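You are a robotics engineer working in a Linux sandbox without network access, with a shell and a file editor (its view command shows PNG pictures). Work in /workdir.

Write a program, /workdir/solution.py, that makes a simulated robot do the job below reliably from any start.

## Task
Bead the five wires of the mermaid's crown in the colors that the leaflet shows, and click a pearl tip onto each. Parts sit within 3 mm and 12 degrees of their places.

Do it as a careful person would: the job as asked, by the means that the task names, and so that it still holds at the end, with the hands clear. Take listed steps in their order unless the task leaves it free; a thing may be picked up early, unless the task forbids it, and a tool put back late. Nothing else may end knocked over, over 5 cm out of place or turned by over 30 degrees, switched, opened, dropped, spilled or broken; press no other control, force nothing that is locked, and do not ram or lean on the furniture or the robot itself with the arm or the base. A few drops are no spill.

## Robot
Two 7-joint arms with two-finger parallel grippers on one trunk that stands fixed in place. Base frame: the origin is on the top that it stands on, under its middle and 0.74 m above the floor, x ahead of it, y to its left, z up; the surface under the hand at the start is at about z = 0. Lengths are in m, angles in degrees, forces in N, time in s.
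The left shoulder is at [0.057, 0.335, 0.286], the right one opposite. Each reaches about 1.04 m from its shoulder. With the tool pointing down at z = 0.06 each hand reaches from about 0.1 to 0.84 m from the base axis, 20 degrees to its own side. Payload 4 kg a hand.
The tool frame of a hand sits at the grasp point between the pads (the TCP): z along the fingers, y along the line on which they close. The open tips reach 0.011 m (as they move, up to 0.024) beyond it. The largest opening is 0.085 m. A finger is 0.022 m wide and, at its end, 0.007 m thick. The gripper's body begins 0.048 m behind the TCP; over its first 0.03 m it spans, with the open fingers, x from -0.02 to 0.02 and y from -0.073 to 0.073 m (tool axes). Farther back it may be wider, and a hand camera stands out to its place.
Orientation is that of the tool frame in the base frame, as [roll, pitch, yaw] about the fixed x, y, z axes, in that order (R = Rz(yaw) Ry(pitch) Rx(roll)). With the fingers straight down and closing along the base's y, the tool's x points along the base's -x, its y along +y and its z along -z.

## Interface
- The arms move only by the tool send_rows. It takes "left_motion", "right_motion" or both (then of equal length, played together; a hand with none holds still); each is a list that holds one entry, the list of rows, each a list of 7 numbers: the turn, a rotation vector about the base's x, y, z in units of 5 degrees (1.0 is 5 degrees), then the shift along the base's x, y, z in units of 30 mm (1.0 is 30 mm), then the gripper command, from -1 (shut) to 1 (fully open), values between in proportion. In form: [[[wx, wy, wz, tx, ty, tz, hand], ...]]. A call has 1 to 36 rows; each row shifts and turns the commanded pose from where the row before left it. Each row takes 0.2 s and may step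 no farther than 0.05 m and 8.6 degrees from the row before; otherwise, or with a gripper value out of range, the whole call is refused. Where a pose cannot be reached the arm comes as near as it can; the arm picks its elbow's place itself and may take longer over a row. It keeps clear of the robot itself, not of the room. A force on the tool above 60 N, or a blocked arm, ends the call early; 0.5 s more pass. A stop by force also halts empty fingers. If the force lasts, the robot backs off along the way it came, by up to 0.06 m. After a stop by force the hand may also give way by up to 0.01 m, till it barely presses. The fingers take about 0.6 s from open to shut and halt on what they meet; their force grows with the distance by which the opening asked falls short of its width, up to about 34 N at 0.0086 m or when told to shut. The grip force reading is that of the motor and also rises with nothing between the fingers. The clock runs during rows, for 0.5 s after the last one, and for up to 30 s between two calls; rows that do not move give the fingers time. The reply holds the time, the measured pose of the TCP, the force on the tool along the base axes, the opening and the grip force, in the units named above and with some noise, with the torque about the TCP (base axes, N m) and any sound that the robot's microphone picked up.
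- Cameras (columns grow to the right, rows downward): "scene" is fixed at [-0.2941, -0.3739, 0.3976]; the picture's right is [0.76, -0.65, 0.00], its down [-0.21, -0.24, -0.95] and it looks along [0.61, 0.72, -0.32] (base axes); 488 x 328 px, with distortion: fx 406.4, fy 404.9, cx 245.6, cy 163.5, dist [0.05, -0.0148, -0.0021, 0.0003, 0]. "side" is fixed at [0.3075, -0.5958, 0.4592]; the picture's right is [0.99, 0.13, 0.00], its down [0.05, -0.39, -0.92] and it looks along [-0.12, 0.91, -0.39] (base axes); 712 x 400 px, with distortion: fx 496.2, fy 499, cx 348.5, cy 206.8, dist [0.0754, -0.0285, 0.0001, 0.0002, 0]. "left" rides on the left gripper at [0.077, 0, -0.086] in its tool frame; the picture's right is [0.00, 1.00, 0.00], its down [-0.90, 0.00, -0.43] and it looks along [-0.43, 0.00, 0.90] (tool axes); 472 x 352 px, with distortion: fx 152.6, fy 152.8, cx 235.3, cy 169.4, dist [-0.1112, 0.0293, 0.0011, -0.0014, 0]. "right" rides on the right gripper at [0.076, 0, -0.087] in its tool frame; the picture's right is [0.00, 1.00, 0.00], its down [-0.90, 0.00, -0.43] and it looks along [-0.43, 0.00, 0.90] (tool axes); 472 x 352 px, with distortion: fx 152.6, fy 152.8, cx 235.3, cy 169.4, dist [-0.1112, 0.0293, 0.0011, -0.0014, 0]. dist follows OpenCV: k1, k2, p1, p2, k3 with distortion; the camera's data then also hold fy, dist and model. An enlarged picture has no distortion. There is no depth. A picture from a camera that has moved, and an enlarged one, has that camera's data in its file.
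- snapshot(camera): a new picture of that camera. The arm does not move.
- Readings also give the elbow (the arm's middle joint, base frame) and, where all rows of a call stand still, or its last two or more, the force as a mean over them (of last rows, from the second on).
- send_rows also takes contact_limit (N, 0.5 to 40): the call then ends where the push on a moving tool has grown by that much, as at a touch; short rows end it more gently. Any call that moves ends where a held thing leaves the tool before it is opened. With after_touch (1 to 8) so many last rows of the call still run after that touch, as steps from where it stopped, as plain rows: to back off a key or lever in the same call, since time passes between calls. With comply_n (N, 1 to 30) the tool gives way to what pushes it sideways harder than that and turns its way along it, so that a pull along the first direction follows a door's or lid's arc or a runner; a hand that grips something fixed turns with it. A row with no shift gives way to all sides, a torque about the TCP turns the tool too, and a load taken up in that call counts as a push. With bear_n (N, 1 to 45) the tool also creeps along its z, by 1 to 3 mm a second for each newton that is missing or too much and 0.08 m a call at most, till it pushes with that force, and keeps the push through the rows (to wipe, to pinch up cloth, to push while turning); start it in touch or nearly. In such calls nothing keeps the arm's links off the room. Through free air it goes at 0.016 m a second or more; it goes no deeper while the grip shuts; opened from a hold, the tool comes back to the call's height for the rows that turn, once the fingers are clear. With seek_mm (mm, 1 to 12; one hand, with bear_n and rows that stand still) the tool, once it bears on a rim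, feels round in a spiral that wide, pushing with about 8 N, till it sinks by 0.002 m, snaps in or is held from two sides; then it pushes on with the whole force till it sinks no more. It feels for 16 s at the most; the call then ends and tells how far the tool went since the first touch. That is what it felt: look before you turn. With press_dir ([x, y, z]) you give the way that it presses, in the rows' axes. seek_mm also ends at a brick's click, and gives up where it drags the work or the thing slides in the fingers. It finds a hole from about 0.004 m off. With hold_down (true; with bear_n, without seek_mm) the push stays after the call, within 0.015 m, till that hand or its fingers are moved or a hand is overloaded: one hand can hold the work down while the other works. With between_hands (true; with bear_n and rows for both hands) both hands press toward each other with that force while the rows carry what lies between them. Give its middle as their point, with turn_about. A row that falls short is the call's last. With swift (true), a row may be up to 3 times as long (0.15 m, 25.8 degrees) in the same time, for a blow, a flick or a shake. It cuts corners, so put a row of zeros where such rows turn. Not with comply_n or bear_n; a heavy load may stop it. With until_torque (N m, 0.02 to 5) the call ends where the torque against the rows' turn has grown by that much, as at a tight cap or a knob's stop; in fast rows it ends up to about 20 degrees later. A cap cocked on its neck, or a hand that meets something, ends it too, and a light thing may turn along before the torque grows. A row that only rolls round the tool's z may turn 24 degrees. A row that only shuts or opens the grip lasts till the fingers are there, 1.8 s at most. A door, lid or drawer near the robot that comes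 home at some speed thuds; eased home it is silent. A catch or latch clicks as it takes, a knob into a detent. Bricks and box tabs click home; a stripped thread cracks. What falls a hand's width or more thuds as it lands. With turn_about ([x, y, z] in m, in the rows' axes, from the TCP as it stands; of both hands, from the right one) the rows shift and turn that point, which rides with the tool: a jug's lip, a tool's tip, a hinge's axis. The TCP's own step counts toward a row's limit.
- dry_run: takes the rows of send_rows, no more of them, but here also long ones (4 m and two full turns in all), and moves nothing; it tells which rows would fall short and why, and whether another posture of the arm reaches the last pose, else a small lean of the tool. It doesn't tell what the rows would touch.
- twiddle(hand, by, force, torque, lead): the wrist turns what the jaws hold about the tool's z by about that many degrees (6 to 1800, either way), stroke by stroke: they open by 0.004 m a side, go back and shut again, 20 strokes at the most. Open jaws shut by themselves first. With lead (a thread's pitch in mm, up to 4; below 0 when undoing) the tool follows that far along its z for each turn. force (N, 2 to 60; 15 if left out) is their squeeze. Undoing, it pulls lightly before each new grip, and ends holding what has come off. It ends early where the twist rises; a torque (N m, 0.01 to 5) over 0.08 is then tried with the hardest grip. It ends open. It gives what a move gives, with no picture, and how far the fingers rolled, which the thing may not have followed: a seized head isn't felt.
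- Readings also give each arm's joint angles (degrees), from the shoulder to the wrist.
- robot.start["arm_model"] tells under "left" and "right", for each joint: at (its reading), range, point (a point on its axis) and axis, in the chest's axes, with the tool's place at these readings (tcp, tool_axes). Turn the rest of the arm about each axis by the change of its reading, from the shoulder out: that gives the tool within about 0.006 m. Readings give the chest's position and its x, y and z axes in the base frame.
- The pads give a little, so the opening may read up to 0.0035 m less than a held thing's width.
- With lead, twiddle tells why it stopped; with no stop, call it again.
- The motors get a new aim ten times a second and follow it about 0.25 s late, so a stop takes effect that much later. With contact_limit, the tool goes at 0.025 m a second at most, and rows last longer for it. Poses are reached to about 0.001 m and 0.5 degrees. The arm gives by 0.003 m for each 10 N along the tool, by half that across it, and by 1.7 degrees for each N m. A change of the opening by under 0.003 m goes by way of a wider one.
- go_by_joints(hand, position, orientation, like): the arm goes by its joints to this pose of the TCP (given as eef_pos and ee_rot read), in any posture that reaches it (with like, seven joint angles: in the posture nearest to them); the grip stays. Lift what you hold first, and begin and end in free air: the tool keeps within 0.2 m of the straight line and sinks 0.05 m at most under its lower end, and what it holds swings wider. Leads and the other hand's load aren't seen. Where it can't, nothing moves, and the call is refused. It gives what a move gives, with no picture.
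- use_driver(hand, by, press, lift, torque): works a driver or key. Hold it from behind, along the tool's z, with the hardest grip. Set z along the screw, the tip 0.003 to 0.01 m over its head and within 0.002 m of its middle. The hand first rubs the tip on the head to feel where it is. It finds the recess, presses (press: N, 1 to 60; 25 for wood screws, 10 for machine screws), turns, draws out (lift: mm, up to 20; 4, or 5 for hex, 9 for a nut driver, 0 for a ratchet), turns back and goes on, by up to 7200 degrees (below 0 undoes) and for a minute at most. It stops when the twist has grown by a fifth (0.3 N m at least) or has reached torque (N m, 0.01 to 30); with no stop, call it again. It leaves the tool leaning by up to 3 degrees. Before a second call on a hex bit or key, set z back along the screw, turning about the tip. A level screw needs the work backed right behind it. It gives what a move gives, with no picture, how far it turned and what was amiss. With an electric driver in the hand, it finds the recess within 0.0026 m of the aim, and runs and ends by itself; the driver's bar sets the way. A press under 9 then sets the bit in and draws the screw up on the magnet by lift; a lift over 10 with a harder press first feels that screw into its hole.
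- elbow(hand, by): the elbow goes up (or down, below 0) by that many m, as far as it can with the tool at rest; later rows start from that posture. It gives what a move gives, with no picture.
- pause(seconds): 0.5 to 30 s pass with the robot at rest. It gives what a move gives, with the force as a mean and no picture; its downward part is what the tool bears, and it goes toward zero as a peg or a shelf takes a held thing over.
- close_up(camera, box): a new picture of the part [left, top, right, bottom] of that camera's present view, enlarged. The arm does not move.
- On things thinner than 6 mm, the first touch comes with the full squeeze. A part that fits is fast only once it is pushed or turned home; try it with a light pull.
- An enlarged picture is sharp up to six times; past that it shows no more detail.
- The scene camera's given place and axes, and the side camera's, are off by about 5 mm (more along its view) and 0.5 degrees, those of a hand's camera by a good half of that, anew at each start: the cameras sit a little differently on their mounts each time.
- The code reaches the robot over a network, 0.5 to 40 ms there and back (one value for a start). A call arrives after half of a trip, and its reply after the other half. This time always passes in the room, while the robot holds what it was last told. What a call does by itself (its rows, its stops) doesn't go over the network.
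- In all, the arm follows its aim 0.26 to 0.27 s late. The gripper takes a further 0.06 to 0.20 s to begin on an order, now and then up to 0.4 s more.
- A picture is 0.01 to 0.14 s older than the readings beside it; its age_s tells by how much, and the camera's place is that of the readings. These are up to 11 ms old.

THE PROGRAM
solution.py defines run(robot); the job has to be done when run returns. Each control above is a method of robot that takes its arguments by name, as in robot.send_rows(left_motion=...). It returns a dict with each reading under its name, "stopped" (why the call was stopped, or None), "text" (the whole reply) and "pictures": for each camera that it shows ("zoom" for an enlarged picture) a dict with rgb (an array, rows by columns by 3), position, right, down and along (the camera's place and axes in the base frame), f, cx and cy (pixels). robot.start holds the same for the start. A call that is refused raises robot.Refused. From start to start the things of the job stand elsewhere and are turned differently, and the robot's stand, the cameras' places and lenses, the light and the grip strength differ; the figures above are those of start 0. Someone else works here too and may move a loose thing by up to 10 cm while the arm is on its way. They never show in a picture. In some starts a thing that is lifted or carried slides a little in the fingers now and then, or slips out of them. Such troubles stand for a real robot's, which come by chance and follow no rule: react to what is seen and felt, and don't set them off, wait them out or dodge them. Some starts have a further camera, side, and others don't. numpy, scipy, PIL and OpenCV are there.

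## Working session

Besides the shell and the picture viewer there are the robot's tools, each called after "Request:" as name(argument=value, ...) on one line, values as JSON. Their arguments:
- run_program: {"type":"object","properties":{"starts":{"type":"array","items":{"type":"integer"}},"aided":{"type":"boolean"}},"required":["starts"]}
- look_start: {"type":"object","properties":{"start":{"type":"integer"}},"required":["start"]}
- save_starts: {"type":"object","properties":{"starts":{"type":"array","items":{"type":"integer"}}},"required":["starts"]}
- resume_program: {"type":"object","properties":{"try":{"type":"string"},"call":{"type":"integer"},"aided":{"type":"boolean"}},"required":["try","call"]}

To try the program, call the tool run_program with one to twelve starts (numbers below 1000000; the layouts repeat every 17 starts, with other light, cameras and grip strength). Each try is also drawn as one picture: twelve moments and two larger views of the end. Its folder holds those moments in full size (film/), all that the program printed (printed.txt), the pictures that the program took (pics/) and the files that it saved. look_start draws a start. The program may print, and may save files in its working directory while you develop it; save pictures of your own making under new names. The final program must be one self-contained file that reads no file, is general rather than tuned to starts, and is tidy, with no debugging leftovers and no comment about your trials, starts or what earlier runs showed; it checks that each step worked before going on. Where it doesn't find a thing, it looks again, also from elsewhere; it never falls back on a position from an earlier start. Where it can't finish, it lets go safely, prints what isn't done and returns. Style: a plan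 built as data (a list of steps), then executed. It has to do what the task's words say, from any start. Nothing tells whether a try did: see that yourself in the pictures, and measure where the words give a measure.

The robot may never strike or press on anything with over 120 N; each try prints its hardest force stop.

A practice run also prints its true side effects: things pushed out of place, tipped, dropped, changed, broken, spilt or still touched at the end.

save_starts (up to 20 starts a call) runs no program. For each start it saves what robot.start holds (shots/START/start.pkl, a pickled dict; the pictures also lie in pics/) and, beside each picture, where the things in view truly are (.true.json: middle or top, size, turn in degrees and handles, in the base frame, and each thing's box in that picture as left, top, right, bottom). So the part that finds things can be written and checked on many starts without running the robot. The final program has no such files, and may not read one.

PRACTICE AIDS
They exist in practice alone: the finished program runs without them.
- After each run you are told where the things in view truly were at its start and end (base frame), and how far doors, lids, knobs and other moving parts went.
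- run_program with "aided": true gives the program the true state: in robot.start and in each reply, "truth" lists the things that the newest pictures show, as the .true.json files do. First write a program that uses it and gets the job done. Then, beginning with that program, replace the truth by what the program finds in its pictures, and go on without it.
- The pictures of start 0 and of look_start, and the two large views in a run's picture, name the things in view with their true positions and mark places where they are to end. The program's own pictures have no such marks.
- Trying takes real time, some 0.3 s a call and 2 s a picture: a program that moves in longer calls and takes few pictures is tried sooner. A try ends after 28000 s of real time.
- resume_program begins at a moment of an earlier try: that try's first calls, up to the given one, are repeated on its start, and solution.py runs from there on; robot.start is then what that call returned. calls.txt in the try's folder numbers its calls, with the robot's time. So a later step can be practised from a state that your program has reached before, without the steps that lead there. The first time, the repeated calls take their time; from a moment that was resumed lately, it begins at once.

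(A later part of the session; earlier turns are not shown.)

```bash
cd /workdir && cat src/e_arm.py src/f_room.py src/i_run.py
```

```text
# ---------------------------------------------------------------- the arms

UPPER_ARM, FOREARM, WRIST, SHOULDER_HEIGHT, ELBOW_RADIUS = 0.4208, 0.3143, 0.31, 0.286, 0.07
WRIST_RANGE, GREATEST_TWIST, GREATEST_BEND = (0.258, 0.722), 135, 112
FULL_OPENING, FINGER_END, PAD_HALF = 0.085, 24 * MM, 11 * MM


class Trouble(Exception):
    """A step cannot be done."""


class Mishap(Exception):
    """Something did not go as planned, but the step can be tried again."""


@lru_cache
def hand_balls(width):
    """Balls (x, y, z, radius) in the tool's frame that cover the hand at an opening."""
    half = width / 2 / MM
    finger = [(x, half + radius, z, radius)
              for z, radius, xs in ((20.5, 3.5, (-8, 0, 8)), (14, 4.5, (-7, 0, 7)),
                                    (6, 6.5, (-5, 5)), (-4, 9, (-3, 3))) for x in xs]
    finger += [(0, half + 11, -15, 14), (0, half / 2 + 30, -32, 20), (0, half / 4 + 42, -56, 26),
               (0, 15, -68, 25), (58, 28, -150, 32)]
    body = [(x, 0, z, radius) for x, z, radius in ((-41, -96, 22), (-41, -114, 22), (50, -105, 26),
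                                                   (80, -100, 30))]
    body += [(0, 0, z, 48) for z in range(-120, -300, -40)] + [(0, 0, -WRIST / MM, 58)]
    return np.array(finger + [(x, -y, z, radius) for x, y, z, radius in finger] + body) * MM


class Linkage:
    """The joints of an arm and where they put its tool."""

    def __init__(self, model):
        chest = SHOULDER_HEIGHT * UP
        self.known, self.limits = np.array(model["at"]), np.array(model["range"])
        self.points, self.axes = model["point"] + chest, unit(np.array(model["axis"]))
        self.tool = Frame(model["tcp"] + chest, np.array(model["tool_axes"]).T)

    def place(self, joints):
        """The tool's frame, a point on the axis of each joint, and these axes."""
        moved, points, axes = Frame(np.zeros(3), np.eye(3)), [], []
        for point, axis, angle in zip(self.points, self.axes, joints - self.known):
            points.append(moved.outer(point))
            axes.append(moved.axes @ axis)
            rotation = turn(axis * angle)
            moved = moved.carry(Frame(point - rotation @ point, rotation))
        return moved.carry(self.tool), np.array(points), np.array(axes)

    def elbow(self, joints):
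        return self.place(joints)[1][3]

    def allows(self, joints):
        spare = np.minimum(joints - self.limits[:, 0], self.limits[:, 1] - joints)
        return np.all(spare > [12, 3, 12, 1, 12, 1, 12])

    def approach(self, joints, goal):
        """The least change of the joints that brings the tool to a nearby frame, as rows do."""
        for _ in range(2):
            tool, points, axes = self.place(joints)
            slopes = np.hstack([np.cross(axes, tool.origin - points), axes])
            error = np.append(goal.origin - tool.origin, cv2.Rodrigues(goal.axes @ tool.axes.T)[0])
            joints = joints + np.degrees(slopes @ np.linalg.solve(slopes.T @ slopes + 1e-5 * np.eye(6), error))
        return joints

    def posture(self, upper_arm, forearm, goal):
        """The joints for these links in an upright plane, with the wrist turned least."""
        swing = bearing(upper_arm + forearm)
        first, second = (degrees(atan2(link @ heading(swing), link[2])) for link in (upper_arm, forearm))
        joints = np.array([swing * self.axes[0, 2], first, 0, (second - first) % 360, 0, 0, 0])
        straight, _, axes = self.place(joints)
        basis = np.column_stack([np.cross(axes[5], axes[4]), axes[5], axes[4]])
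        rest = basis.T @ goal.axes @ straight.axes.T @ basis
        side = 1 if rest[0, 2] >= 0 else -1
        joints[4:] = np.degrees([atan2(side * rest[1, 2], side * rest[0, 2]),
                                 side * np.arccos(np.clip(rest[2, 2], -1, 1)),
                                 atan2(side * rest[2, 1], -side * rest[2, 0]) * np.sign(axes[6] @ axes[4])])
        return self.approach(joints, goal)


class Arm:
    """One arm with its gripper and its camera."""

    def __init__(self, robot, side):
        self.robot, self.side = robot, side
        self.linkage = Linkage(robot.start["arm_model"][side])
        self.shoulder = np.append(self.linkage.points[0, :2], SHOULDER_HEIGHT)
        self.note(robot.start)
        self.lens = View(robot.start["pictures"][side])
        self.mount = self.tool.relative(self.lens.camera)
        self.white = white_of(self.lens)
        self.width = FULL_OPENING
        self.calibrated = False
        self.held = self.grip = None

    def note(self, reply):
        """Take over the readings of a reply."""
        def reading(name):
            return np.array(reply[f"{self.side}_{name}"], float)

        axes = Rotation.from_euler("xyz", reading("ee_rot"), degrees=True).as_matrix()
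        yaw = bearing(axes[:, 1]) + 90
        pitch = np.degrees(np.arctan2(axes[:, 2] @ heading(yaw), -axes[2, 2]))
        self.tool = Frame(reading("eef_pos"), axes)
        self.pose = Pose(*self.tool.origin, yaw, pitch)
        self.opening, self.elbow = float(reading("opening")), reading("elbow")
        self.joints = reading("joint angles")
        self.stopped, self.heard_click = reply.get("stopped"), "snap" in reply.get("text", "")

    # ---- what the arm can do

    def wrist(self, pose):
        return pose.tcp - WRIST * tool_axes(pose.yaw, pose.pitch)[:, 2]

    def polar(self, pose):
        """The wrist's distance and bearing from the base, and the tool's yaw from that bearing."""
        wrist = self.wrist(pose) - self.shoulder
        return hypot(*wrist[:2]), bearing(wrist), wrap(pose.yaw - bearing(wrist))

    def elbow_for(self, pose):
        """Where the raised elbow stands in a pose, or None if that is out of reach."""
        wrist = self.wrist(pose) - self.shoulder
        far = np.linalg.norm(wrist)
        if not WRIST_RANGE[0] < far < WRIST_RANGE[1]:
            return None
        rise = np.arcsin(wrist[2] / far) + np.arccos(
            (UPPER_ARM ** 2 + far ** 2 - FOREARM ** 2) / (2 * UPPER_ARM * far))
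        elbow = UPPER_ARM * (np.cos(rise) * heading(bearing(wrist)) + np.sin(rise) * UP)
        straightness = (wrist - elbow) @ pose.frame.axes[:, 2] / FOREARM
        return self.shoulder + elbow if straightness > cos(radians(GREATEST_BEND)) else None

    def strain(self, pose):
        """A cost for working with a twisted wrist or near the ends of the arm's reach."""
        wrist = (self.wrist(pose) - self.shoulder).tolist()
        far, swing = hypot(*wrist), bearing(wrist)
        twist = wrap(pose.yaw - swing)
        spare = min(far - WRIST_RANGE[0], WRIST_RANGE[1] - far)
        if spare < 0 or abs(twist) > GREATEST_TWIST or abs(swing) > 125:
            return np.inf
        return (twist / 150) ** 2 + max(0.0, 1 - spare / 0.025)

    def posture(self, pose):
        elbow = self.elbow_for(pose)
        return self.linkage.posture(elbow - self.shoulder, self.wrist(pose) - elbow, pose.frame)

    def rehearse(self, joints, legs):
        """The joints row by row along some legs, or None if they would whirl or reach a limit."""
        course = [joints]
        for pose in self.paced(legs, 0.02, 4):
            course.append(self.linkage.approach(course[-1], pose.frame))
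            if abs(course[-1] - course[-2]).max() > 12 or not self.linkage.allows(course[-1]):
                return None
        return course

    @staticmethod
    def balls(tool, elbow, width):
        """Balls (x, y, z, radius) that cover the hand and the forearm."""
        hand = hand_balls(round(width, 3))
        forearm = np.linspace([*tool.outer([0, 0, -WRIST]), 0.05], [*elbow, ELBOW_RADIUS], 5)[1:]
        return np.vstack([np.column_stack([tool.outer(hand[:, :3]), hand[:, 3]]), forearm])

    def arc(self, start, goal):
        """Poses from start to goal that swing the wrist round the base."""
        ends = np.array([(*self.polar(pose), pose.pitch, pose.z) for pose in (start, goal)])
        count = 2 + int(np.max(abs(ends[1] - ends[0]) / [0.015, 2, 8, 4, 0.03]))
        poses = []
        for far, swing, twist, pitch, z in np.linspace(*ends, count):
            wrist = self.shoulder + far * heading(swing)
            poses.append(Pose.placing([0, 0, -WRIST], wrist, swing + twist, pitch)._replace(z=z))
        return poses

    def can_follow(self, legs):
        """Ask the robot whether it can go along these legs."""
        poses = [pose for leg in legs for pose in leg]
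        picked = [poses[round(i)] for i in np.linspace(0, len(poses) - 1, min(len(poses), 30))]
        answer = self.robot.dry_run(**self.motion(self.rows(picked)))["text"]
        return "fall short" not in answer

    # ---- moving

    def motion(self, rows):
        return {f"{self.side}_motion": [rows]}

    def rows(self, poses):
        frames = [Frame(self.pose.tcp, self.tool.axes)] + [pose.frame for pose in poses]
        return [[*map(float, Rotation.from_matrix(b.axes @ a.axes.T).as_rotvec(degrees=True) / 5),
                 *map(float, (b.origin - a.origin) / 0.03), float(2 * self.width / FULL_OPENING - 1)]
                for a, b in zip(frames, frames[1:])]

    @staticmethod
    def paced(legs, pace, turning=7.5):
        """Poses one row apart along some legs, with a gentle start and end to each."""
        poses = []
        for leg in map(np.array, legs):
            leg[:, 3] = np.unwrap(leg[:, 3], period=360)
            steps = np.diff(leg, axis=0)
            length = np.cumsum(np.append(0, np.maximum(np.linalg.norm(steps[:, :3], axis=1) / pace,
                                                       np.linalg.norm(steps[:, 3:], axis=1) / turning)))
            if length[-1] > 0.01:
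                shares = np.r_[0.4, np.ones(int(length[-1] + 0.2)), 0.4] if length[-1] > 0.5 else np.ones(1)
                marks = np.cumsum(shares) / shares.sum() * length[-1]
                poses += [Pose(*values) for values in zip(*(np.interp(marks, length, c) for c in leg.T))]
        return poses

    def command(self, control, **arguments):
        """Use a control that moves the arm; False if it was stopped."""
        self.note(control(**arguments))
        if self.grip and abs(self.opening - self.grip) > 2.5 * MM:
            self.grip = None
            raise Mishap(f"the {self.held.kind.name} has slipped from the fingertips")
        return not self.stopped

    def send(self, rows, **options):
        """Play rows; False if they were stopped.

        Rows go on from where the arm was last aimed.  The arm comes to rest a little beside
        that point each time, so the pose that is kept follows the readings only in part.
        """
        for first in range(0, len(rows), 36):
            batch = np.array(rows[first:first + 36])
            aim = self.pose.tcp + 0.03 * batch[:, 3:6].sum(0)
            if not self.command(self.robot.send_rows, **self.motion(batch.tolist()), **options):
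                return False
            miss = aim - self.pose.tcp
            if np.linalg.norm(miss) < 2.5 * MM:
                self.pose = self.pose.shifted(0.7 * miss if batch[:, :6].any() else miss)
        return True

    def follow(self, legs, pace=0.045):
        """Go along the legs and come to rest."""
        poses = self.paced(legs, min(pace, 0.03) if self.held else pace)
        if not self.send(self.rows(poses + [legs[-1][-1]] * 3)):
            raise Mishap(f"the {self.side} arm was stopped: {self.stopped}")

    def swing_to(self, pose):
        """Go by the joints to a pose in free air, which also sets the posture right."""
        joints = self.posture(pose)
        stages = np.linspace(self.joints, joints, 2 + int(abs(joints - self.joints)[:6].max() / 70))[1:]
        for like, tool in zip(stages, [self.linkage.place(stage)[0] for stage in stages[:-1]] + [pose.frame]):
            angles = Rotation.from_matrix(tool.axes).as_euler("xyz", degrees=True)
            if not self.command(self.robot.go_by_joints, hand=self.side, position=tool.origin.tolist(),
                                orientation=angles.tolist(), like=like.tolist()):
                raise Mishap(f"the {self.side} arm was stopped: {self.stopped}")

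    def move(self, goal):
        self.follow([[self.pose, goal]], 0.02)

    def feel_towards(self, goal, limit, pace=2.5 * MM):
        """Go straight to the goal unless the force grows by the limit; True at such a touch."""
        count = int(np.linalg.norm(goal.tcp - self.pose.tcp) / pace) + 1
        poses = [self.pose.shifted(share * (goal.tcp - self.pose.tcp))
                 for share in np.arange(1, count + 1) / count]
        return not self.send(self.rows(poses), contact_limit=limit)

    def set_width(self, width):
        self.width = width
        self.send([[0.0] * 6 + [float(2 * width / FULL_OPENING - 1)]] * 3)

    # ---- looking

    def look(self, point, zoom=6.0):
        """An enlarged picture round a point."""
        camera = self.tool.carry(self.mount)
        size = np.array(self.lens.rgb.shape[1::-1])
        half = size / zoom / 2
        middle = np.clip(self.lens.project(point, camera), half, size - half)
        box = [int(round(value)) for value in (*(middle - half), *(middle + half))]
        return View(self.robot.close_up(camera=self.side, box=box)["pictures"]["zoom"], camera)

    def look_wide(self):
        picture = self.robot.snapshot(camera=self.side)["pictures"][self.side]
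        return View(picture, self.tool.carry(self.mount))

    def own_bulk(self):
        """Balls that cover what the camera sees of the hand and of a held part."""
        balls = hand_balls(round(self.opening, 3))
        balls = balls[balls[:, 2] > -70 * MM]
        if self.held:
            balls = np.vstack([balls, [*self.held.middle, 10 * MM]])
        return np.column_stack([self.tool.outer(balls[:, :3]), balls[:, 3]])


# ---------------------------------------------------------------- obstacles and routes
# Most obstacles are upright posts, given as (x, y, radius, bottom, top).

TRUNK = ([(0, 0, 0.055, 0, 0.095), (0, 0, 0.03, 0, 0.22), (-0.05, 0, 0.05, 0, 0.9)]
         + [(x, 0, 0.032, 0, 0.113) for x in (-0.08, -0.04, 0.025, 0.048)])
ARM_BASE = [(0.051, 0, 0.25), (0.057, 0.035, 0.07), (0.062, 0.07, 0.14), (0.07, 0.22, 0.4)]
TABLE_CELL = 0.01
TABLE = lattice(np.arange(0.03, 0.7, TABLE_CELL), span(0.8, TABLE_CELL), [PART_LEVEL])
CLUTTER_HEIGHT, MAT_HEIGHT = 0.06, 5 * MM


class Obstacles:
    """What stands in the way at one moment."""

    def __init__(self, posts, leaflet, wall):
        self.posts, self.leaflet, self.wall = np.array(posts, np.float32).T, leaflet, wall

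    def gaps(self, points):
        """How far each point is from the nearest obstacle."""
        x, y, radius, bottom, top = self.posts
        places = points.astype(np.float32)[..., None]
        level = np.sqrt((places[..., 0, :] - x) ** 2 + (places[..., 1, :] - y) ** 2) - radius
        upright = np.maximum(bottom - places[..., 2, :], places[..., 2, :] - top)
        gaps = np.where((level > 0) & (upright > 0), np.sqrt(level ** 2 + upright ** 2),
                        np.maximum(level, upright)).min(-1)
        if self.wall:
            gaps = np.minimum(gaps, -self.wall.inner(points)[..., 1])
        if self.leaflet:
            right, _, before = np.moveaxis(self.leaflet.inner(points), -1, 0)
            over = points[..., 2] - PAGE_HEIGHT * sin(radians(PAGE_SLOPE))
            behind = (points - self.leaflet.origin) @ np.cross(UP, self.leaflet.axes[:, 0])
            own = np.maximum.reduce([abs(right) - PAGE_HALF, before, over])
            next_in_line = np.maximum.reduce([1.8 * PAGE_HALF - right, before - 0.02, over])
            gaps = np.minimum.reduce([gaps, own, next_in_line, 0.2 - behind])
        return gaps

    def room_for(self, tool, elbow, width, held):
        """The least gap that a forearm, its hand and a held part leave."""
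        balls = Arm.balls(tool, elbow, width)
        if held:
            balls = np.vstack([balls, [*tool.outer(held.middle), 10 * MM]])
        bulk = balls[balls[:, 3] > 12 * MM]
        return min(np.min(self.gaps(balls[:, :3]) - balls[:, 3]),
                   np.min(bulk[:, 2] - bulk[:, 3]) - MAT_HEIGHT)

    def clearance(self, arm, pose, width, held=None):
        """The least gap that an arm leaves in a pose; below zero if it cannot take it."""
        elbow = arm.elbow_for(pose)
        return -1.0 if elbow is None else self.room_for(pose.frame, elbow, width, held)

    def tightness(self, move):
        """A cost for how little room a move leaves on the way down from its hover."""
        gaps, way = [], move.hover.tcp - move.pose.tcp
        for rise in (0, 7 * MM, 20 * MM, way[2]):
            gaps.append(self.clearance(move.arm, move.pose.shifted(way * rise / way[2]), move.width))
            if gaps[-1] < 0:
                return np.inf
        above = self.clearance(move.arm, move.hover._replace(z=0.14), move.width)
        return 2 * max(0.0, 1 - min(gaps[1:]) / (7 * MM)) + np.clip(1 - above / 0.02, 0, 1)

    def open_to(self, eye, points, margin):
        """Whether the lines of sight from the eye to the points pass every obstacle by the margin."""
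        steps = np.r_[np.arange(0, 0.13, 0.01), np.arange(0.13, 0.36, 0.03)]
        points = np.asarray(points)[..., None, :]
        steps = np.minimum(steps[:, None], np.linalg.norm(eye - points, axis=-1, keepdims=True))
        return self.gaps(points + steps * unit(eye - points)).min(-1) > margin

    def hops(self, arm, start, goal):
        """Ways (lists of legs) that go up, across and down again, the better ones first."""
        def gap(poses, width=max(arm.opening, arm.width)):
            return min((self.clearance(arm, pose, width, arm.held) for pose in poses), default=np.inf)

        def upright(low, high):
            return [low.raised(by) for by in np.arange(high.z - low.z, 0.005, -0.02)]

        found, lowest = [], max(min(start.z, goal.z), 0.04)
        last_width = arm.opening if arm.held else arm.width
        for height in lowest + np.r_[0:0.12:0.02, 0.12:0.32:0.04]:
            rise, sink = (pose._replace(z=max(pose.z, height)) for pose in (start, goal))
            arc = arm.arc(rise, sink)
            across = gap(arc[1:-1] or arc[-1:])
            if across > 0 and gap(upright(start, rise)) > 0 and gap(upright(goal, sink) + [goal], last_width) > 0:
                found.append((height - 20 * min(across, 14 * MM), [[start, rise], arc, [sink, goal]]))
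                if across > 14 * MM:
                    break
        return [legs for _, legs in sorted(found, key=lambda entry: entry[0])]

    def joints_after(self, arm, joints, legs, drift=np.inf):
        """The joints at the end of some legs; None if the elbow would stray or meet something."""
        course = arm.rehearse(joints, legs)
        if course is None:
            return None
        elbows = np.array([arm.linkage.elbow(joints) for joints in course[::2] + course[-1:]])
        gaps, proper = self.gaps(elbows), arm.elbow_for(legs[-1][-1])
        if gaps.min() < min(ELBOW_RADIUS, gaps[0] - 2 * MM) or np.linalg.norm(elbows[-1] - proper) > drift:
            return None
        return course[-1]

    def lofts(self, arm, pose):
        """Poses in free air over or near a pose."""
        for height, out in product((0.15, 0.23, 0.33), (0, -0.08, 0.08)):
            top = pose.shifted(out * heading(arm.polar(pose)[1]))._replace(z=max(pose.z, height))
            if self.clearance(arm, top, max(arm.opening, arm.width), arm.held) > 0.015:
                yield top

    def leap(self, arm, goal):
        """The legs up into free air and the legs down to a goal, with a clear swing between them."""
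        ups = [(legs, joints) for top in self.lofts(arm, arm.pose) for legs in self.hops(arm, arm.pose, top)[:1]
               if (joints := self.joints_after(arm, arm.joints, legs)) is not None]
        if arm.pose.z > 0.14:
            ups.insert(0, (None, arm.joints))
        for top in self.lofts(arm, goal):
            posture = arm.posture(top)
            for down in self.hops(arm, top, goal)[:1] if arm.linkage.allows(posture) else ():
                if self.joints_after(arm, posture, down, 0.1) is None:
                    continue
                for up, joints in ups:
                    course = np.linspace(joints, posture, 3 + int(abs(posture - joints).max() / 4))
                    gaps = [self.room_for(tool, points[3], max(arm.opening, arm.width), arm.held)
                            for tool, points, _ in map(arm.linkage.place, course)]
                    if min(gaps) > min(0.012, gaps[0] - 2 * MM):
                        return up, down
        return None


class Room:
    """All that is known of the table and the things on it."""

    def __init__(self, arms):
        self.arms = arms
        self.crown = self.leaflet = self.wall = None
        self.stacks = [[] for _ in WIRE_FEET]
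        self.parts = []
        self.coloured, self.bare = np.zeros((2, len(TABLE)), bool)

    def stack_height(self, wire):
        return sum(kind.height for kind in self.stacks[wire])

    def on_wire(self, wire, height):
        """The point of a wire at a height over its collar."""
        return self.crown.outer(WIRE_FEET[wire] + height * UP)

    def floor_at(self, point):
        """The height of what a loose part at a place would lie on."""
        far = apart(point, self.crown.origin)
        return CUSHION_HEIGHT if far < BAND_OUTSIDE else STAND_HEIGHT if far < STAND_RADIUS else 0.0

    def crown_posts(self, bare_wire):
        x, y, _ = self.crown.origin
        posts = [(x, y, STAND_RADIUS, 0, STAND_HEIGHT - MM), (x, y, BAND_OUTSIDE, 0, CUSHION_HEIGHT - MM)]
        posts += [(*place[:2], 12 * MM, 0, 9 * MM) for place in self.crown.outer(BRACKETS)]
        for wire, (x, y, z) in enumerate(self.crown.outer(WIRE_FEET)):
            if wire != bare_wire:
                width = max([COLLAR_RADIUS] + [kind.radius for kind in self.stacks[wire]])
                posts += [(x, y, width, 0, z + self.stack_height(wire)),
                          (x, y, 2 * MM, 0, z + WIRE_LENGTHS[wire])]
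        return posts

    def obstacles(self, loose=True, but=None, bare_wire=None, other_than=None):
        """The obstacles: with or without loose things, less one part or wire, with an idle arm."""
        posts = TRUNK + (self.crown_posts(bare_wire) if self.crown else [])
        for arm in self.arms:
            posts += [(*arm.shoulder[:2], *size) for size in ARM_BASE]
            if other_than not in (None, arm):
                upper = np.linspace([*arm.shoulder, 0.06], [*arm.elbow, 0.06], 8)
                posts += [(x, y, r, z - r, z + r)
                          for x, y, z, r in np.vstack([upper, arm.balls(arm.tool, arm.elbow, arm.opening)])
                          if r > 6 * MM]
        if loose:
            posts += [(*part.middle[:2], part.kind.radius + 2 * MM, 0,
                       self.floor_at(part.middle) + MAT_HEIGHT + part.kind.height)
                      for part in self.parts if part is not but]
            posts += [(x, y, 0.75 * TABLE_CELL, 0, CLUTTER_HEIGHT) for x, y, _ in TABLE[self.coloured]]
            if self.bare.any():
                beyond = TABLE[self.bare & (TABLE[:, 0] > 0.15), 1].min() - 1.0
                posts.append((self.crown.origin[0], beyond, 1.02, 0, CLUTTER_HEIGHT))
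        return Obstacles(posts, self.leaflet, self.wall)

    def take_in(self, view, white, floors):
        """Bring the parts, the clutter and the bare places up to date from a picture from above."""
        fixed, eye = self.obstacles(loose=False), view.camera.origin

        def in_sight(floor, point):
            return (point[0] > TABLE[0, 0] - TABLE_CELL and self.floor_at(point) == floor
                    and fixed.gaps(point) > 5 * MM and fixed.open_to(eye, point, MM))

        seen = [part for floor in floors for part in spot_parts(view, white, floor, partial(in_sight, floor))]
        kept = [part for part in self.parts
                if not (view.shows(view.project(part.middle), 25) and fixed.open_to(eye, part.middle, 6 * MM))]
        self.parts = []
        for part in sorted(kept + seen, key=lambda part: -part.score):
            if all(apart(part.middle, other.middle) > 11 * MM for other in self.parts):
                self.parts.append(part)
        cells = np.flatnonzero(view.shows(view.project(TABLE), 6))
        cells = cells[fixed.open_to(eye, TABLE[cells], 6 * MM)]
        self.coloured[cells], self.bare[cells] = surface_at(view, TABLE[cells], white)
        for part in self.parts:
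            self.coloured &= np.linalg.norm((TABLE - part.middle)[:, :2], axis=1) > 16 * MM

    def free_spots(self):
        """Places in the middle of a bare patch, well away from everything."""
        patches = self.bare.reshape(len(np.unique(TABLE[:, 0])), -1).astype(np.uint8)
        spots = TABLE[cv2.erode(patches, np.ones((3, 3)), borderValue=0).ravel() > 0] * [1, 1, 0]
        spots = spots[(np.round(spots[:, :2] / TABLE_CELL) % 2 == 0).all(1)]
        return spots[self.obstacles().gaps(spots) > 0.025]


# ---------------------------------------------------------------- the plan

ATTEMPTS = 8


class Step(NamedTuple):
    """A method of the job, and the wire and the kind of part that it is about, if any."""
    action: str
    wire: int = None
    kind: Kind = None

    def __str__(self):
        words = self.action.replace("_", " ")
        return words if self.wire is None else f"{words} a {self.kind.name} on wire {self.wire + 1}"


PREPARATION = [Step("raise_arms"), Step("find_crown"), Step("read_leaflet"), Step("survey_table")]
ENDING = [Step("withdraw")]


def assembly(pattern):
    """The leaflet's beads, layer by layer, and then a pearl tip for each wire."""
    tips = [(wire, PEARL_TIP) for wire in range(len(WIRE_FEET))]
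    return [Step("mount", wire, kind) for wire, kind in pattern + tips]


def attempt(robot, job, step):
    """Do a step, trying again after mishaps; False if it cannot be done."""
    for _ in range(ATTEMPTS):
        try:
            getattr(job, step.action)(*(value for value in step[1:] if value is not None))
            return True
        except (Mishap, robot.Refused) as mishap:
            print(f"Mishap in '{step}': {mishap}.")
            with suppress(Mishap, robot.Refused):
                job.recover()
        except Trouble as trouble:
            print(f"Giving up '{step}': {trouble}.")
            break
    return False


def execute(robot, job, plan):
    """Do the steps in order, except those that build on a failed one; returns what is not done."""
    undone = []
    for step in plan:
        blocked = any(failed.wire in (None, step.wire) for failed in undone)
        if blocked or not attempt(robot, job, step):
            undone.append(step)
    return undone


def run(robot):
    job = Job(robot)
    undone = execute(robot, job, PREPARATION)
    undone += ["bead the crown"] if undone else execute(robot, job, assembly(job.pattern))
    undone += execute(robot, job, ENDING)
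    print("Not done: " + "; ".join(map(str, undone)) + "." if undone else "The crown is finished.")
```

```bash
cd /workdir && cat src/g_plan.py src/c_crown.py src/a_head.py
```

```text
# ---------------------------------------------------------------- choosing moves

YAWS, PITCH_RANGE = range(0, 360, 15), (-42, 62)
RELAY_COST, SWITCH_COST = 2.0, 0.4
HEADROOM = 18 * MM
FINGER_ROOM = [(0, 10 * MM), (1, 4 * MM)]


class Move(NamedTuple):
    """An arm comes to the hover and goes down to the pose, with its fingers this wide apart."""
    cost: float
    arm: Arm
    pose: Pose
    hover: Pose
    width: float
    held: Part = None
    onto_wire: bool = False
    rough: bool = False


def cheapest_first(moves, surcharge):
    """The possible moves by rising cost; a surcharge is worked out only when its turn comes."""
    queue = [(move.cost, index, False, move) for index, move in enumerate(moves) if move.cost < np.inf]
    heapify(queue)
    while queue:
        cost, index, complete, move = heappop(queue)
        if complete:
            yield move._replace(cost=cost)
        elif (extra := surcharge(move)) < np.inf:
            heappush(queue, (cost + extra, index, True, move))


def least_cost(moves):
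    return next((move.cost for move in moves), np.inf)


def lowest_corner(pitch):
    """The corner of the pads that hangs lowest at a pitch, in the tool's frame."""
    return np.array([-np.sign(pitch) * PAD_HALF, 0, FINGER_END])


def upward(pitch):
    """The room's upward direction in the tool's frame."""
    return tool_axes(0, pitch)[2]


def thickness(held):
    across = np.array([0.0, 1.0, 0.0])
    return held.extent(across) + held.extent(-across)


class Planner:
    """Lists the ways to look at, pick up and put down a part."""

    def __init__(self, room):
        self.room = room
        self.busy = None
        self.failed_grasps = []

    def effort(self, arm, pose, eagerness=0.5):
        way = eagerness * arm.pose.remoteness(pose) if arm is self.busy else SWITCH_COST + eagerness * 0.4
        return arm.strain(pose) + way

    def vantages(self, arm, point, earlier, obstacles):
        """Poses with a clear, close view of a point, from another side than the earlier views."""
        sight = np.array([-sin(radians(19)), 0, cos(radians(19))])
        sides = [unit(view.camera.origin - point) for view in earlier]
        moves = []
        for far, yaw, pitch in product((0.18, 0.26), YAWS, range(-30, 46, 15)):
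            pose = Pose.placing(arm.mount.origin + far * sight, point, yaw, pitch)
            if all(-pose.frame.axes @ sight @ side < cos(radians(32)) for side in sides):
                cost = self.effort(arm, pose, 3) + 10 * far + abs(pitch) / 90
                moves.append(Move(cost, arm, pose, pose, arm.width))

        def hindrance(move):
            eye = move.pose.frame.outer(arm.mount.origin)
            clear = (obstacles.clearance(arm, move.pose, arm.width) > 12 * MM
                     and obstacles.open_to(eye, point + 12 * MM * unit(eye - point), 5 * MM))
            return 0 if clear else np.inf

        return cheapest_first(moves, hindrance)

    def overlooks(self, point):
        """Poses high over a point of the table."""
        poses = [(Pose(point[0] - 0.02 + x, point[1] + y, 0.35, 0, 0), 12 * np.hypot(x, y))
                 for x, y in product((0, 0.04, 0.08, 0.12, -0.05), (0, -0.06, 0.06, -0.12))]
        moves = [Move(off + self.effort(arm, pose, 0) + abs(pose.y - arm.shoulder[1]), arm, pose, pose, FULL_OPENING)
                 for arm in self.room.arms if arm.calibrated for pose, off in poses if pose.x > 0.17]
        obstacles = self.room.obstacles()
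        return cheapest_first(moves, lambda move: 0 if obstacles.clearance(
            move.arm, move.pose, move.width) > 0.02 else np.inf)

    @staticmethod
    def grips(part, rough):
        """(cost, yaw, pitch, how the part would lie in the tool's frame) for the ways to take it.

        Rough grips come from any side and may use the very corner of the pads.
        """
        upright = part.stands
        turns = (0, 180, 90, 270) if abs(part.tilt - 90) < 12 else (0, 180)
        yaws = YAWS if upright or rough else bearing(part.axis) + np.array(turns)
        reach = part.extent(-UP) - (2 * MM if upright and not rough else 1.2 * MM)
        for pitch in range(-40, 41, 8) if upright and not rough else range(-40, 61, 5):
            corner, up = lowest_corner(pitch), upward(pitch)
            usual = -np.clip(0.35 * pitch, -8.5, 8.5) * MM
            for x in {usual, *span(9 * MM if rough else 6 * MM, 6 * MM if upright and not rough else 3 * MM)}:
                depth = (reach - (x - corner[0]) * up[0]) / -up[2]
                cost = abs(pitch) / 60 + abs(x - usual) / (8 * MM if upright or rough else 40 * MM)
                for yaw in yaws if depth > 1.5 * MM else ():
                    axes = turn([0, 0, yaw]) if upright else part.frame.axes
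                    frame = Frame(np.array([x, 0, FINGER_END - depth]), tool_axes(yaw, pitch).T @ axes)
                    yield cost, yaw, pitch, Part(part.kind, frame)

    def grasps(self, part, wire):
        """Ways to pick up a part, reckoning with what each leaves to be done."""
        obstacles, onward = self.room.obstacles(but=part), {}
        spots = self.resting_places(wire, part.middle)

        def moves(rough):
            for cost, yaw, pitch, held in self.grips(part, rough):
                pose = Pose.placing(held.middle, part.middle, yaw, pitch)
                approaches = [(0, pose.raised(0.03))]
                if abs(pitch) > 20:
                    fingers = pose.frame.axes[:, 2]
                    approaches.append((0.5, pose.shifted(0.03 * fingers / fingers[2])))
                cost += 1.5 * sum(failed.remoteness(pose) < 0.05 for failed in self.failed_grasps)
                for arm in self.room.arms:
                    effort = cost + self.effort(arm, pose)
                    for (slant, hover), (narrow, spare) in product(approaches, FINGER_ROOM):
                        yield Move(effort + slant + narrow, arm, pose, hover, thickness(held) + spare,
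                                   held, rough=rough)

        def surcharge(move):
            tightness = obstacles.tightness(move)
            if tightness == np.inf:
                return tightness
            key = (move.arm.side, *np.round(move.held.middle, 4), *np.round(move.held.axis, 2))
            if key not in onward:
                onward[key] = least_cost(self.outlets(move.arm, move.held, wire, move.pose, obstacles, spots))
            return tightness + onward[key]

        return chain(cheapest_first(moves(False), surcharge), cheapest_first(moves(True), obstacles.tightness))

    def outlets(self, arm, held, wire, start, obstacles, spots):
        """Ways to let go of a held part: on its wire, or on the table for a better grip."""
        dear = []
        threadings = cheapest_first(self.threadings(arm, held, wire, start), obstacles.tightness)
        for move in threadings:
            if move.cost > RELAY_COST:
                dear = [move]
                break
            yield move
        set_downs = self.set_downs(arm, held, start, obstacles, spots)
        yield from merge(chain(dear, threadings), set_downs, key=lambda move: move.cost)

    def threadings(self, arm, held, wire, start):
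        axis = held.axis * (np.sign(held.axis @ upward(10)) if held.kind.two_ended else 1)
        pitch = np.degrees(np.arctan2(axis[0], -axis[2]))
        if abs(axis[1]) > sin(radians(12)) or not PITCH_RANGE[0] - 6 < pitch < PITCH_RANGE[1]:
            return []
        mouth = held.middle - axis * held.kind.height / 2
        foot = self.room.on_wire(wire, 0)
        levels = [(self.room.stack_height(wire), 0)]
        if held.kind is not PEARL_TIP:
            levels += [(levels[0][0] + 4 * MM, 0.5), (WIRE_LENGTHS[wire] - 10 * MM, 1.2)]
        moves, width = [], thickness(held) + 7 * MM
        for yaw in YAWS:
            pose = Pose.placing(mouth, foot, yaw, pitch)
            hover = pose.raised(WIRE_LENGTHS[wire] + HEADROOM)
            cost = arm.strain(pose.raised(levels[0][0])) + start.remoteness(hover) + (pitch / 30) ** 2
            moves += [Move(cost + extra, arm, pose.raised(level), hover, width, held, True)
                      for level, extra in levels]
        return moves

    def pressings(self, wire):
        """Ways to set one of the shut fingertips on the point of a wire's pearl tip."""
        point = self.room.on_wire(wire, self.room.stack_height(wire) + PEARL_TIP.height)
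        poses = [Pose.placing([0, 3.5 * MM, FINGER_END], point, yaw, 0) for yaw in YAWS]
        moves = [Move(self.effort(arm, pose), arm, pose, pose.raised(0.025), 0)
                 for arm, pose in product(self.room.arms, poses)]
        return cheapest_first(moves, self.room.obstacles().tightness)

    @staticmethod
    def landings(held):
        """(cost, pitch, height of its middle) for standing a held part up and for laying it down."""
        standing, lying = [], []
        for pitch in range(PITCH_RANGE[0], PITCH_RANGE[1] + 1, 2):
            up = upward(pitch)
            tilt = held.carried_by(Frame(np.zeros(3), tool_axes(0, pitch))).tilt
            height = max(held.extent(-up), (held.middle - lowest_corner(pitch)) @ up)
            drop = height - held.extent(-up)
            if drop < 6 * MM and tilt < 20:
                standing.append((tilt / 10 + drop / (4 * MM), pitch, height))
            else:
                lying.append((3 + abs(tilt - 90) / 15 + drop / (2 * MM) + abs(pitch) / 90, pitch, height))
        return [min(found) for found in (standing, lying) if found]

    def resting_places(self, wire, near):
        """(cost, place) for a choice of free spots from which an upright hand can serve a wire."""
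        def effort(spot, arm):
            places = (spot + 0.025 * UP, self.room.on_wire(wire, 0.03))
            return sum(arm.strain(Pose(*place, bearing(place - arm.shoulder), 0)) for place in places)

        rated = [(2 * apart(spot, near) + 2 * apart(spot, self.room.crown.origin)
                  + min(effort(spot, arm) for arm in self.room.arms), spot) for spot in self.room.free_spots()]
        chosen = []
        for cost, spot in sorted(rated, key=lambda entry: entry[0]):
            if len(chosen) < 20 and all(apart(spot, other) > 0.045 for _, other in chosen):
                chosen.append((cost, spot))
        return chosen

    def set_downs(self, arm, held, start, obstacles, spots):
        """Ways to leave a held part on the table so that it can be taken up again."""
        moves, width = [], thickness(held) + 10 * MM
        for (extra, pitch, height), (cost, spot), yaw in product(self.landings(held), spots, YAWS[::2]):
            pose = Pose.placing(held.middle, spot + height * UP, yaw, pitch)
            cost += RELAY_COST + extra + arm.strain(pose) + start.remoteness(pose)
            moves.append(Move(cost, arm, pose, pose.raised(0.03), width, held))

        def surcharge(move):
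            part, cost = held.carried_by(move.pose.frame), obstacles.tightness(move)
            if part.tilt < 30 or cost == np.inf:
                return cost
            again = Pose(*part.middle[:2], FINGER_END + 4 * MM, bearing(part.axis), -20)
            retakes = [Move(2 * other.strain(again), other, again, again.raised(0.03), width)
                       for other in self.room.arms]
            return cost + least_cost(cheapest_first(retakes, obstacles.tightness))

        return cheapest_first(moves, surcharge)

# ---------------------------------------------------------------- the crown
# Its frame lies in the middle of the band, level with the wires' collars, x to the middle wire.

COLLAR_HEIGHT, COLLAR_RADIUS = 40 * MM, 5.65 * MM
BAND_TOP, BAND_INSIDE, BAND_OUTSIDE = -2.2 * MM, 49.65 * MM, 52.35 * MM
STAND_RADIUS, STAND_HEIGHT, CUSHION_HEIGHT = 67.5 * MM, 20 * MM, 35 * MM
BRACKETS = np.array([[0, 79, 0], [0, -79, 0]]) * MM
WIRE_FEET = 51.05 * MM * heading(38.0 * np.arange(-2, 3))
WIRE_LENGTHS = np.array([22, 48, 56, 48, 22]) * MM
WIRE_RADIUS, WIRE_END = 1.33 * MM, 8 * MM


def wire_outline(eye, length, stack):
    """A wire that stands at the origin: its collar or its topmost part, and what is bare of it."""
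    away, covered = bearing(-eye), sum(kind.height for kind in stack)
    if stack:
        middle = (covered - stack[-1].height / 2) * UP
        points, tangents = stack[-1].outline(eye - middle)
        pieces = [(points[:64:3] + middle, tangents[:64:3])]
    else:
        pieces = [ring(COLLAR_RADIUS, 0, away + np.r_[-100:-25:10, 30:101:10])]
    if covered < length:
        end, across = (length - MM) * UP, heading(away + 90)
        axes = np.array([across, unit(np.cross(end - eye, across)), UP])
        points, tangents = ring(WIRE_RADIUS, 0, np.arange(15, 170, 25.0))
        pieces.append((end + points @ axes, tangents @ axes))
        if hypot(*eye[:2]) > 0.15 * (eye[2] - length):
            pieces += [line(side + (covered + 3 * MM) * UP, side + end, int((length - covered) / (2 * MM)))
                       for side in (WIRE_RADIUS * across, -WIRE_RADIUS * across)]
    return joined(pieces)


def crown_outline(eye, stacks=((),) * len(WIRE_FEET)):
    pieces = []
    for foot, length, stack in zip(WIRE_FEET, WIRE_LENGTHS, stacks):
        points, tangents = wire_outline(eye - foot, length, stack)
        pieces.append((points + foot, tangents))
    angles = np.arange(0, 360, 3.0)
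    points = BAND_INSIDE * heading(angles)
    bare = np.linalg.norm(points[:, None] - WIRE_FEET, axis=2).min(1) > 9 * MM
    facing = ((eye - points) * heading(angles)).sum(1)
    pieces.append(ring(BAND_INSIDE, BAND_TOP, angles[bare & (facing > 5 * MM)]))
    pieces.append(ring(BAND_OUTSIDE, BAND_TOP, angles[bare & (facing < -5 * MM)]))
    return joined(pieces)


def spot_crown(views):
    """Roughly where a warm-coloured ring lies round a dark velvet middle, or None."""
    cell = 4 * MM
    xs, ys = np.arange(0.0, 0.7, cell), np.arange(-0.7, 0.7, cell)
    plane = lattice(xs, ys, [0.025]).reshape(len(xs), len(ys), 3)
    across, along = np.meshgrid(span(0.07, cell), span(0.07, cell))
    radius = np.hypot(across, along)
    masks = [radius < 0.03] + [(radius > 0.048) & (radius < 0.064) & (a * across > 0) & (b * along > 0)
                               for a, b in product((-1, 1), repeat=2)]
    total = 0
    for view in views:
        red, _, blue = cv2.split(view.sample(view.rgb.astype(np.float32), view.project(plane)))
        warmth = (red - blue) / (red + blue + 10)
        middle, *quarters = (cv2.filter2D(warmth, -1, mask / mask.sum()) for mask in masks)
        total = total + np.maximum(np.sort(quarters, axis=0)[:2].mean(0) - middle, 0) ** 2
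    best = np.unravel_index(np.argmax(total), total.shape)
    return plane[best] if total[best] > 0.2 ** 2 else None


def measure_crown(views, near):
    """Fit the crown and the error of the camera's mount to views from several sides."""
    start = np.array([near[0], near[1], COLLAR_HEIGHT])
    coarse, fine = (lattice(span(reach, step), span(reach, step), [0.0])
                    for reach, step in ((20 * MM, 1.5 * MM), (8 * MM, 0.75 * MM)))
    band = Frame(start, np.eye(3))
    middles = [start + scan([view], lambda eye: ring(51 * MM, BAND_TOP, np.arange(0, 360, 5.0)),
                            band, coarse)[0] for view in views]
    nearby = lattice(span(2 * MM, MM), span(2 * MM, MM), [0.0])
    yaw = max(np.arange(0, 360, 2.0), key=lambda yaw: sum(
        scan([view], crown_outline, Frame(middle, turn([0, 0, yaw])), nearby)[1]
        for view, middle in zip(views[:3], middles)))
    frame = Frame(np.median(middles, axis=0), turn([0, 0, yaw]))
    shifts = [scan([view], crown_outline, frame, fine)[0] for view in views]
    leeway = [0.01, 0.01, MM, 0, 0, 3] + [3 * MM] * 3 + [0.4] * 3
    return fit(views, crown_outline, frame, leeway, (6, 5, 4, 3, 2, 2), shifts)


def track_crown(view, crown, stacks):
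    """The crown as it stands now, for it can turn and has some play on its stand; None if unclear."""
    outline = partial(crown_outline, stacks=stacks)
    shifts = lattice(span(1.5 * MM, 0.5 * MM), span(1.5 * MM, 0.5 * MM), [0.0])
    trials = []
    for yaw in span(24, 0.75):
        axes = crown.axes @ turn([0, 0, yaw])
        shift, score = scan([view], outline, Frame(crown.origin, axes), shifts)
        trials.append((score - 0.001 * abs(yaw), Frame(crown.origin + shift, axes)))
    found = fit([view], outline, max(trials, key=lambda trial: trial[0])[1], [MM, MM, 0, 0, 0, 1], (3, 2, 2))
    points = found.frame.outer(outline(found.frame.inner(view.camera.origin))[0])
    shown = view.sample(view.open, view.project(points)[None]).mean()
    return found.frame if shown > 0.15 and found.score > 0.4 * shown else None
"""Bead the mermaid's crown as its leaflet shows and click a pearl tip onto each wire.

Everything is measured with the hand cameras, by fitting the outlines of known shapes to
enlarged pictures.  Lengths are in metres and angles in degrees.
"""
from contextlib import suppress
from dataclasses import dataclass, replace
from functools import lru_cache, partial
from heapq import heapify, heappop, heappush, merge
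from itertools import chain, islice, product
from math import atan2, cos, degrees, hypot, radians, sin
from typing import NamedTuple

import cv2
import numpy as np
from scipy.spatial.transform import Rotation

cv2.setNumThreads(1)
MM = 1e-3
UP = np.array([0.0, 0.0, 1.0])


# ---------------------------------------------------------------- geometry

def turn(vector):
    """Rotation matrix of a rotation vector given in degrees."""
    return cv2.Rodrigues(np.radians(np.asarray(vector, float)))[0]


def heading(angle):
    """Level unit vectors that point at the given angles."""
    angle = np.radians(angle)
    return np.stack([np.cos(angle), np.sin(angle), np.zeros_like(angle)], -1)


def bearing(vector):
    return degrees(atan2(vector[1], vector[0]))


def wrap(angle):
    return (angle + 180) % 360 - 180


def unit(vector):
    return vector / np.linalg.norm(vector, axis=-1, keepdims=True)


def apart(a, b):
    """Level distance between two points."""
    return hypot(a[0] - b[0], a[1] - b[1])


def lattice(*values):
    """All combinations of the given coordinate values, one to a row."""
    return np.stack(np.meshgrid(*values, indexing="ij"), -1).reshape(-1, len(values))


def span(reach, step):
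    return np.arange(-round(reach / step), round(reach / step) + 1) * step


class Frame(NamedTuple):
    """A place and three axes (the columns of a matrix)."""
    origin: np.ndarray
    axes: np.ndarray

    def outer(self, points):
        return self.origin + np.asarray(points) @ self.axes.T

    def inner(self, points):
        return (np.asarray(points) - self.origin) @ self.axes

    def carry(self, other):
        return Frame(self.outer(other.origin), self.axes @ other.axes)

    def relative(self, other):
        return Frame(self.inner(other.origin), self.axes.T @ other.axes)

    def nudged(self, change):
        """Shifted along its own axes, tilted about its x and y, then spun about its z."""
        tilt, spin = turn([change[3], change[4], 0]), turn([0, 0, change[5]])
        return self.carry(Frame(np.asarray(change[:3]), tilt @ spin))


class Pose(NamedTuple):
    """A pose of the tool.  Its camera stands towards yaw; a pitch points the fingers that way."""
    x: float
    y: float
    z: float
    yaw: float
    pitch: float

    @property
    def tcp(self):
        return np.array(self[:3])

    @property
    def frame(self):
        return Frame(self.tcp, tool_axes(self.yaw, self.pitch))

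    def shifted(self, by):
        return Pose(*(self.tcp + by), self.yaw, self.pitch)

    def raised(self, by):
        return self._replace(z=self.z + by)

    def remoteness(self, other):
        """A length that tells how much movement lies between two poses."""
        angle = hypot(wrap(self.yaw - other.yaw), self.pitch - other.pitch)
        return hypot(apart(self, other), self.z - other.z) + 2 * MM * angle

    @staticmethod
    def placing(tool_point, point, yaw, pitch):
        """The pose that brings a point of the tool frame to a point of the room."""
        return Pose(*(point - tool_axes(yaw, pitch) @ tool_point), yaw, pitch)


@lru_cache(maxsize=4096)
def tool_axes(yaw, pitch):
    c, s, level, rise = cos(radians(yaw)), sin(radians(yaw)), cos(radians(pitch)), sin(radians(pitch))
    return np.array([[c * level, s, c * rise], [s * level, -c, s * rise], [rise, 0, -level]])
```

```bash
cd /workdir && cat dev.py spy.py ed.py seg.sh mkdev.sh
```

```text
# ---- development harness
import pickle as _pk, time as _tm, traceback as _tb, sys as _sys, re as _re
_out=None
def log(*a):
    print(*[np.round(x,4) if isinstance(x,(np.ndarray,float,tuple)) else x for x in a],file=_out or _sys.stdout,flush=True)
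class _Proxy:
    def __init__(s,robot):
        s._r=robot; s.start=robot.start; s.Refused=robot.Refused; s._f=open('calls.pkl','wb'); _pk.dump(('start',{},dict(robot.start)),s._f); s.n=0; s.t=0; s.last=robot.start; s._truth={}
    def __getattr__(s,name):
        def call(**k):
            try: r=getattr(s._r,name)(**k)
            except s.Refused as e: log(f'[{s.n}] REFUSED',name,str(e)[:250]); raise
            _pk.dump((name,k,dict(r)),s._f); s._f.flush(); s.n+=1; s.t=r.get('time_s',s.t)
            if 'left_eef_pos' in r and name!='dry_run': s.last=r
            if r.get('truth') and name in('close_up','snapshot'):
                T=r['truth']
                T=T if isinstance(T,list) else T.get('things',[])
                s._truth={i:t for i,t in enumerate(T) if isinstance(t,dict) and 'centre' in t}
            if r.get('stopped') and 'as much as was asked' not in r['stopped']: log(f'[{s.n}] STOP',r['stopped'])
            for m in _re.findall(r'heard[^\n]*',r.get('text','')): log(f'[{s.n}]',m)
            if name=='elbow': log(f'[{s.n}] ELBOW',k)
            if name=='dry_run' and 'fall short' in r['text']: log(f'[{s.n}] DRY',r['text'][:250].replace('\n',' '))
            return r
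        return call
def _wrap(fn):
    def run(robot):
        global _out,ROBOT
        _out=open('out.txt','w'); ROBOT=_Proxy(robot); t=_tm.time()
        try: fn(ROBOT)
        except Exception: _tb.print_exc(file=_out); print('CRASH',_tb.format_exc()[-300:])
        import resource
        log('END calls',ROBOT.n,'sim',ROBOT.t,'wall',_tm.time()-t,'cpu',_tm.process_time(),'MB',resource.getrusage(0).ru_maxrss//1024)
    return run

# ---- development logging
def _truths():
    return getattr(ROBOT,'_truth',{})
def _near_truth(p):
    best=None
    for t in _truths().values():
        d=np.array(t['centre'])-p
        if best is None or np.linalg.norm(d)<np.linalg.norm(best[1]): best=(t,d)
    return '' if best is None else f"truth {best[0].get('name')} err {np.round(-best[1]*1e3,1)}"
def _P(p): return '(%.3f %.3f %.3f y%.0f p%.0f)'%tuple(p)
def _spy(cls,name,before=None,after=None):
    f=getattr(cls,name) if cls else globals()[name]
    def g(*a,**k):
        if before: log(f'[{ROBOT.n} {ROBOT.t:.0f}s]',name,before(*a,**k))
        try: r=f(*a,**k)
        except Exception as e:
            if not getattr(e,'_seen',0): e._seen=1; log(f'[{ROBOT.n} {ROBOT.t:.0f}s] !!',name,repr(e))
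            raise
        if after:
            try: s=after(r,*a)
            except Exception as e: s='logfail '+repr(e)
            if s: log(f'[{ROBOT.n} {ROBOT.t:.0f}s]   ',name,s)
        return r
    if cls: setattr(cls,name,g)
    else: globals()[name]=g
def _arm(a):
    w=a.elbow_for(a.pose); q=ROBOT.last.get(a.side+'_joint angles')
    return f"{a.side[0]} {_P(a.pose)} elbow {-1 if w is None else np.linalg.norm(w-a.elbow)*1e3:.0f} q{[int(x) for x in q]}"
def _H(h): return f"{h.kind.name} at {np.round(h.middle*1e3,1)} ax {np.round(h.axis,2)} s{h.score:.2f}"
for _n in ('raise_arms','find_crown','read_leaflet','survey_table','recover'): _spy(Job,_n,lambda *a:'')
_spy(Job,'mount',lambda s,w,k:f'======== {k.name} wire {w}')
_spy(Job,'travel',None,lambda r,s,a,g,*x:('' if r else 'NO ROUTE '+_P(g)+' from ')+_arm(a))
_spy(None,'measure_crown',None,lambda r,*a:f'{np.round(r.frame.origin*1e3,1)} az {bearing(r.frame.axes[:,0]):.1f} s{r.score:.2f} mount {np.round(r.mount_change*[1e3,1e3,1e3,1,1,1],2)}')
_spy(Job,'survey',None,lambda r,s,*p:str(sorted(x.kind.name[:2] for x in s.room.parts)))
_spy(None,'read_pattern',None,lambda r,*a:str(r and [(w,k.name[:2]) for w,k in r]))
_spy(None,'measure_part',None,lambda r,v,g:f'{len(v)} views {_H(r)} tilt {r.tilt:.0f} moved {np.round((r.middle-g.middle)*1e3,1)} {_near_truth(r.middle)}')
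_spy(None,'measure_held',None,lambda r,v,t,h:f'{_H(r)} change {np.round((r.middle-h.middle)*1e3,1)} {_near_truth(t.outer(r.middle))}')
_spy(Job,'take_first',None,lambda r,s,m,p:'' if p.startswith('look') else f'{p}: cost {r.cost:.2f} {_P(r.pose)} w{r.width*1e3:.0f} wire={r.onto_wire}')
_spy(Arm,'feel_towards',None,lambda r,a,g,l,*x:f"lim {l} touch {r} off {np.round((a.pose.tcp-g.tcp)*1e3,1)} F{ROBOT.last.get(a.side+'_wrist_force')} {'SNAP' if a.heard_click else ''}")
_spy(Arm,'set_width',None,lambda r,a,w:f'{w*1e3:.1f} -> {a.opening*1e3:.1f}')
_spy(Job,'sits_on',None,lambda r,*a:str(r))
_spy(Job,'fetch'); _spy(Job,'bring'); _spy(Job,'put_on',None,lambda r,s,m,p:f'{r} probe {p*1e3}'); _spy(Job,'put_aside',lambda *a:''); _spy(Job,'check_hold'); _spy(Job,'deliver')
_spy(Arm,'swing_to',None,lambda r,a,p:f'{_arm(a)} want {[int(x) for x in a.posture(p)]}')
_fit=fit
def fit(*a,**k):
    global _LF
    _LF=_fit(*a,**k); return _LF
def _tc(r,v,c,st):
    f=_LF.frame; pts=f.outer(crown_outline(f.inner(v.camera.origin),st)[0]); sh=v.sample(v.open,v.project(pts)[None]).mean()
    return f"{'ok' if r else 'UNCLEAR'} {np.round(f.origin[:2]*1e3,1)} az {bearing(f.axes[:,0]):.1f} shown {sh:.2f} rel {_LF.score/sh:.2f} moved {np.round((f.origin-c.origin)[:2]*1e3,1)} {wrap(bearing(f.axes[:,0])-bearing(c.axes[:,0])):.1f}"
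_spy(None,'track_crown',None,_tc); _spy(Job,'inspect'); _spy(Job,'press_home',lambda *a:''); _spy(Job,'close_on'); Job.close_on=staticmethod(Job.close_on)
_settle_part=settle_part
def settle_part(views,guess,shifts,leeway):
    r=_settle_part(views,guess,shifts,leeway)
    if leeway[0]==0.5*MM: log('        on wire',_H(r),'off',np.round((r.middle-guess.middle)*1e3,1),_near_truth(r.middle))
    return r
run=_wrap(run)
def sub(p,*pairs):
    p='/workdir/src/'+p.replace('src/',''); s=open(p).read()
    for a,b in zip(pairs[::2],pairs[1::2]):
        assert a in s,(p,a); s=s.replace(a,b)
    open(p,'w').write(s)
def between(p,a,b,new):
    p='/workdir/src/'+p.replace('src/',''); s=open(p).read(); i=s.index(a); j=s.index(b,i) if b else len(s); open(p,'w').write(s[:i]+new+s[j:])
#!/bin/sh
# seg.sh run pattern [extra grep -v] : the log of one step
awk -v p="$2" '/========/{on=($0~p)} on' runs/$1/out.txt | grep -v "${3:-swing_to}" | sed 's/truth [a-z]* [a-z]* //; s/   */ /g' | cut -c1-${4:-170}
#!/bin/sh
cd /workdir && cat src/*.py > core.py && cat core.py dev.py spy.py > solution.py && python -c "import solution"
```

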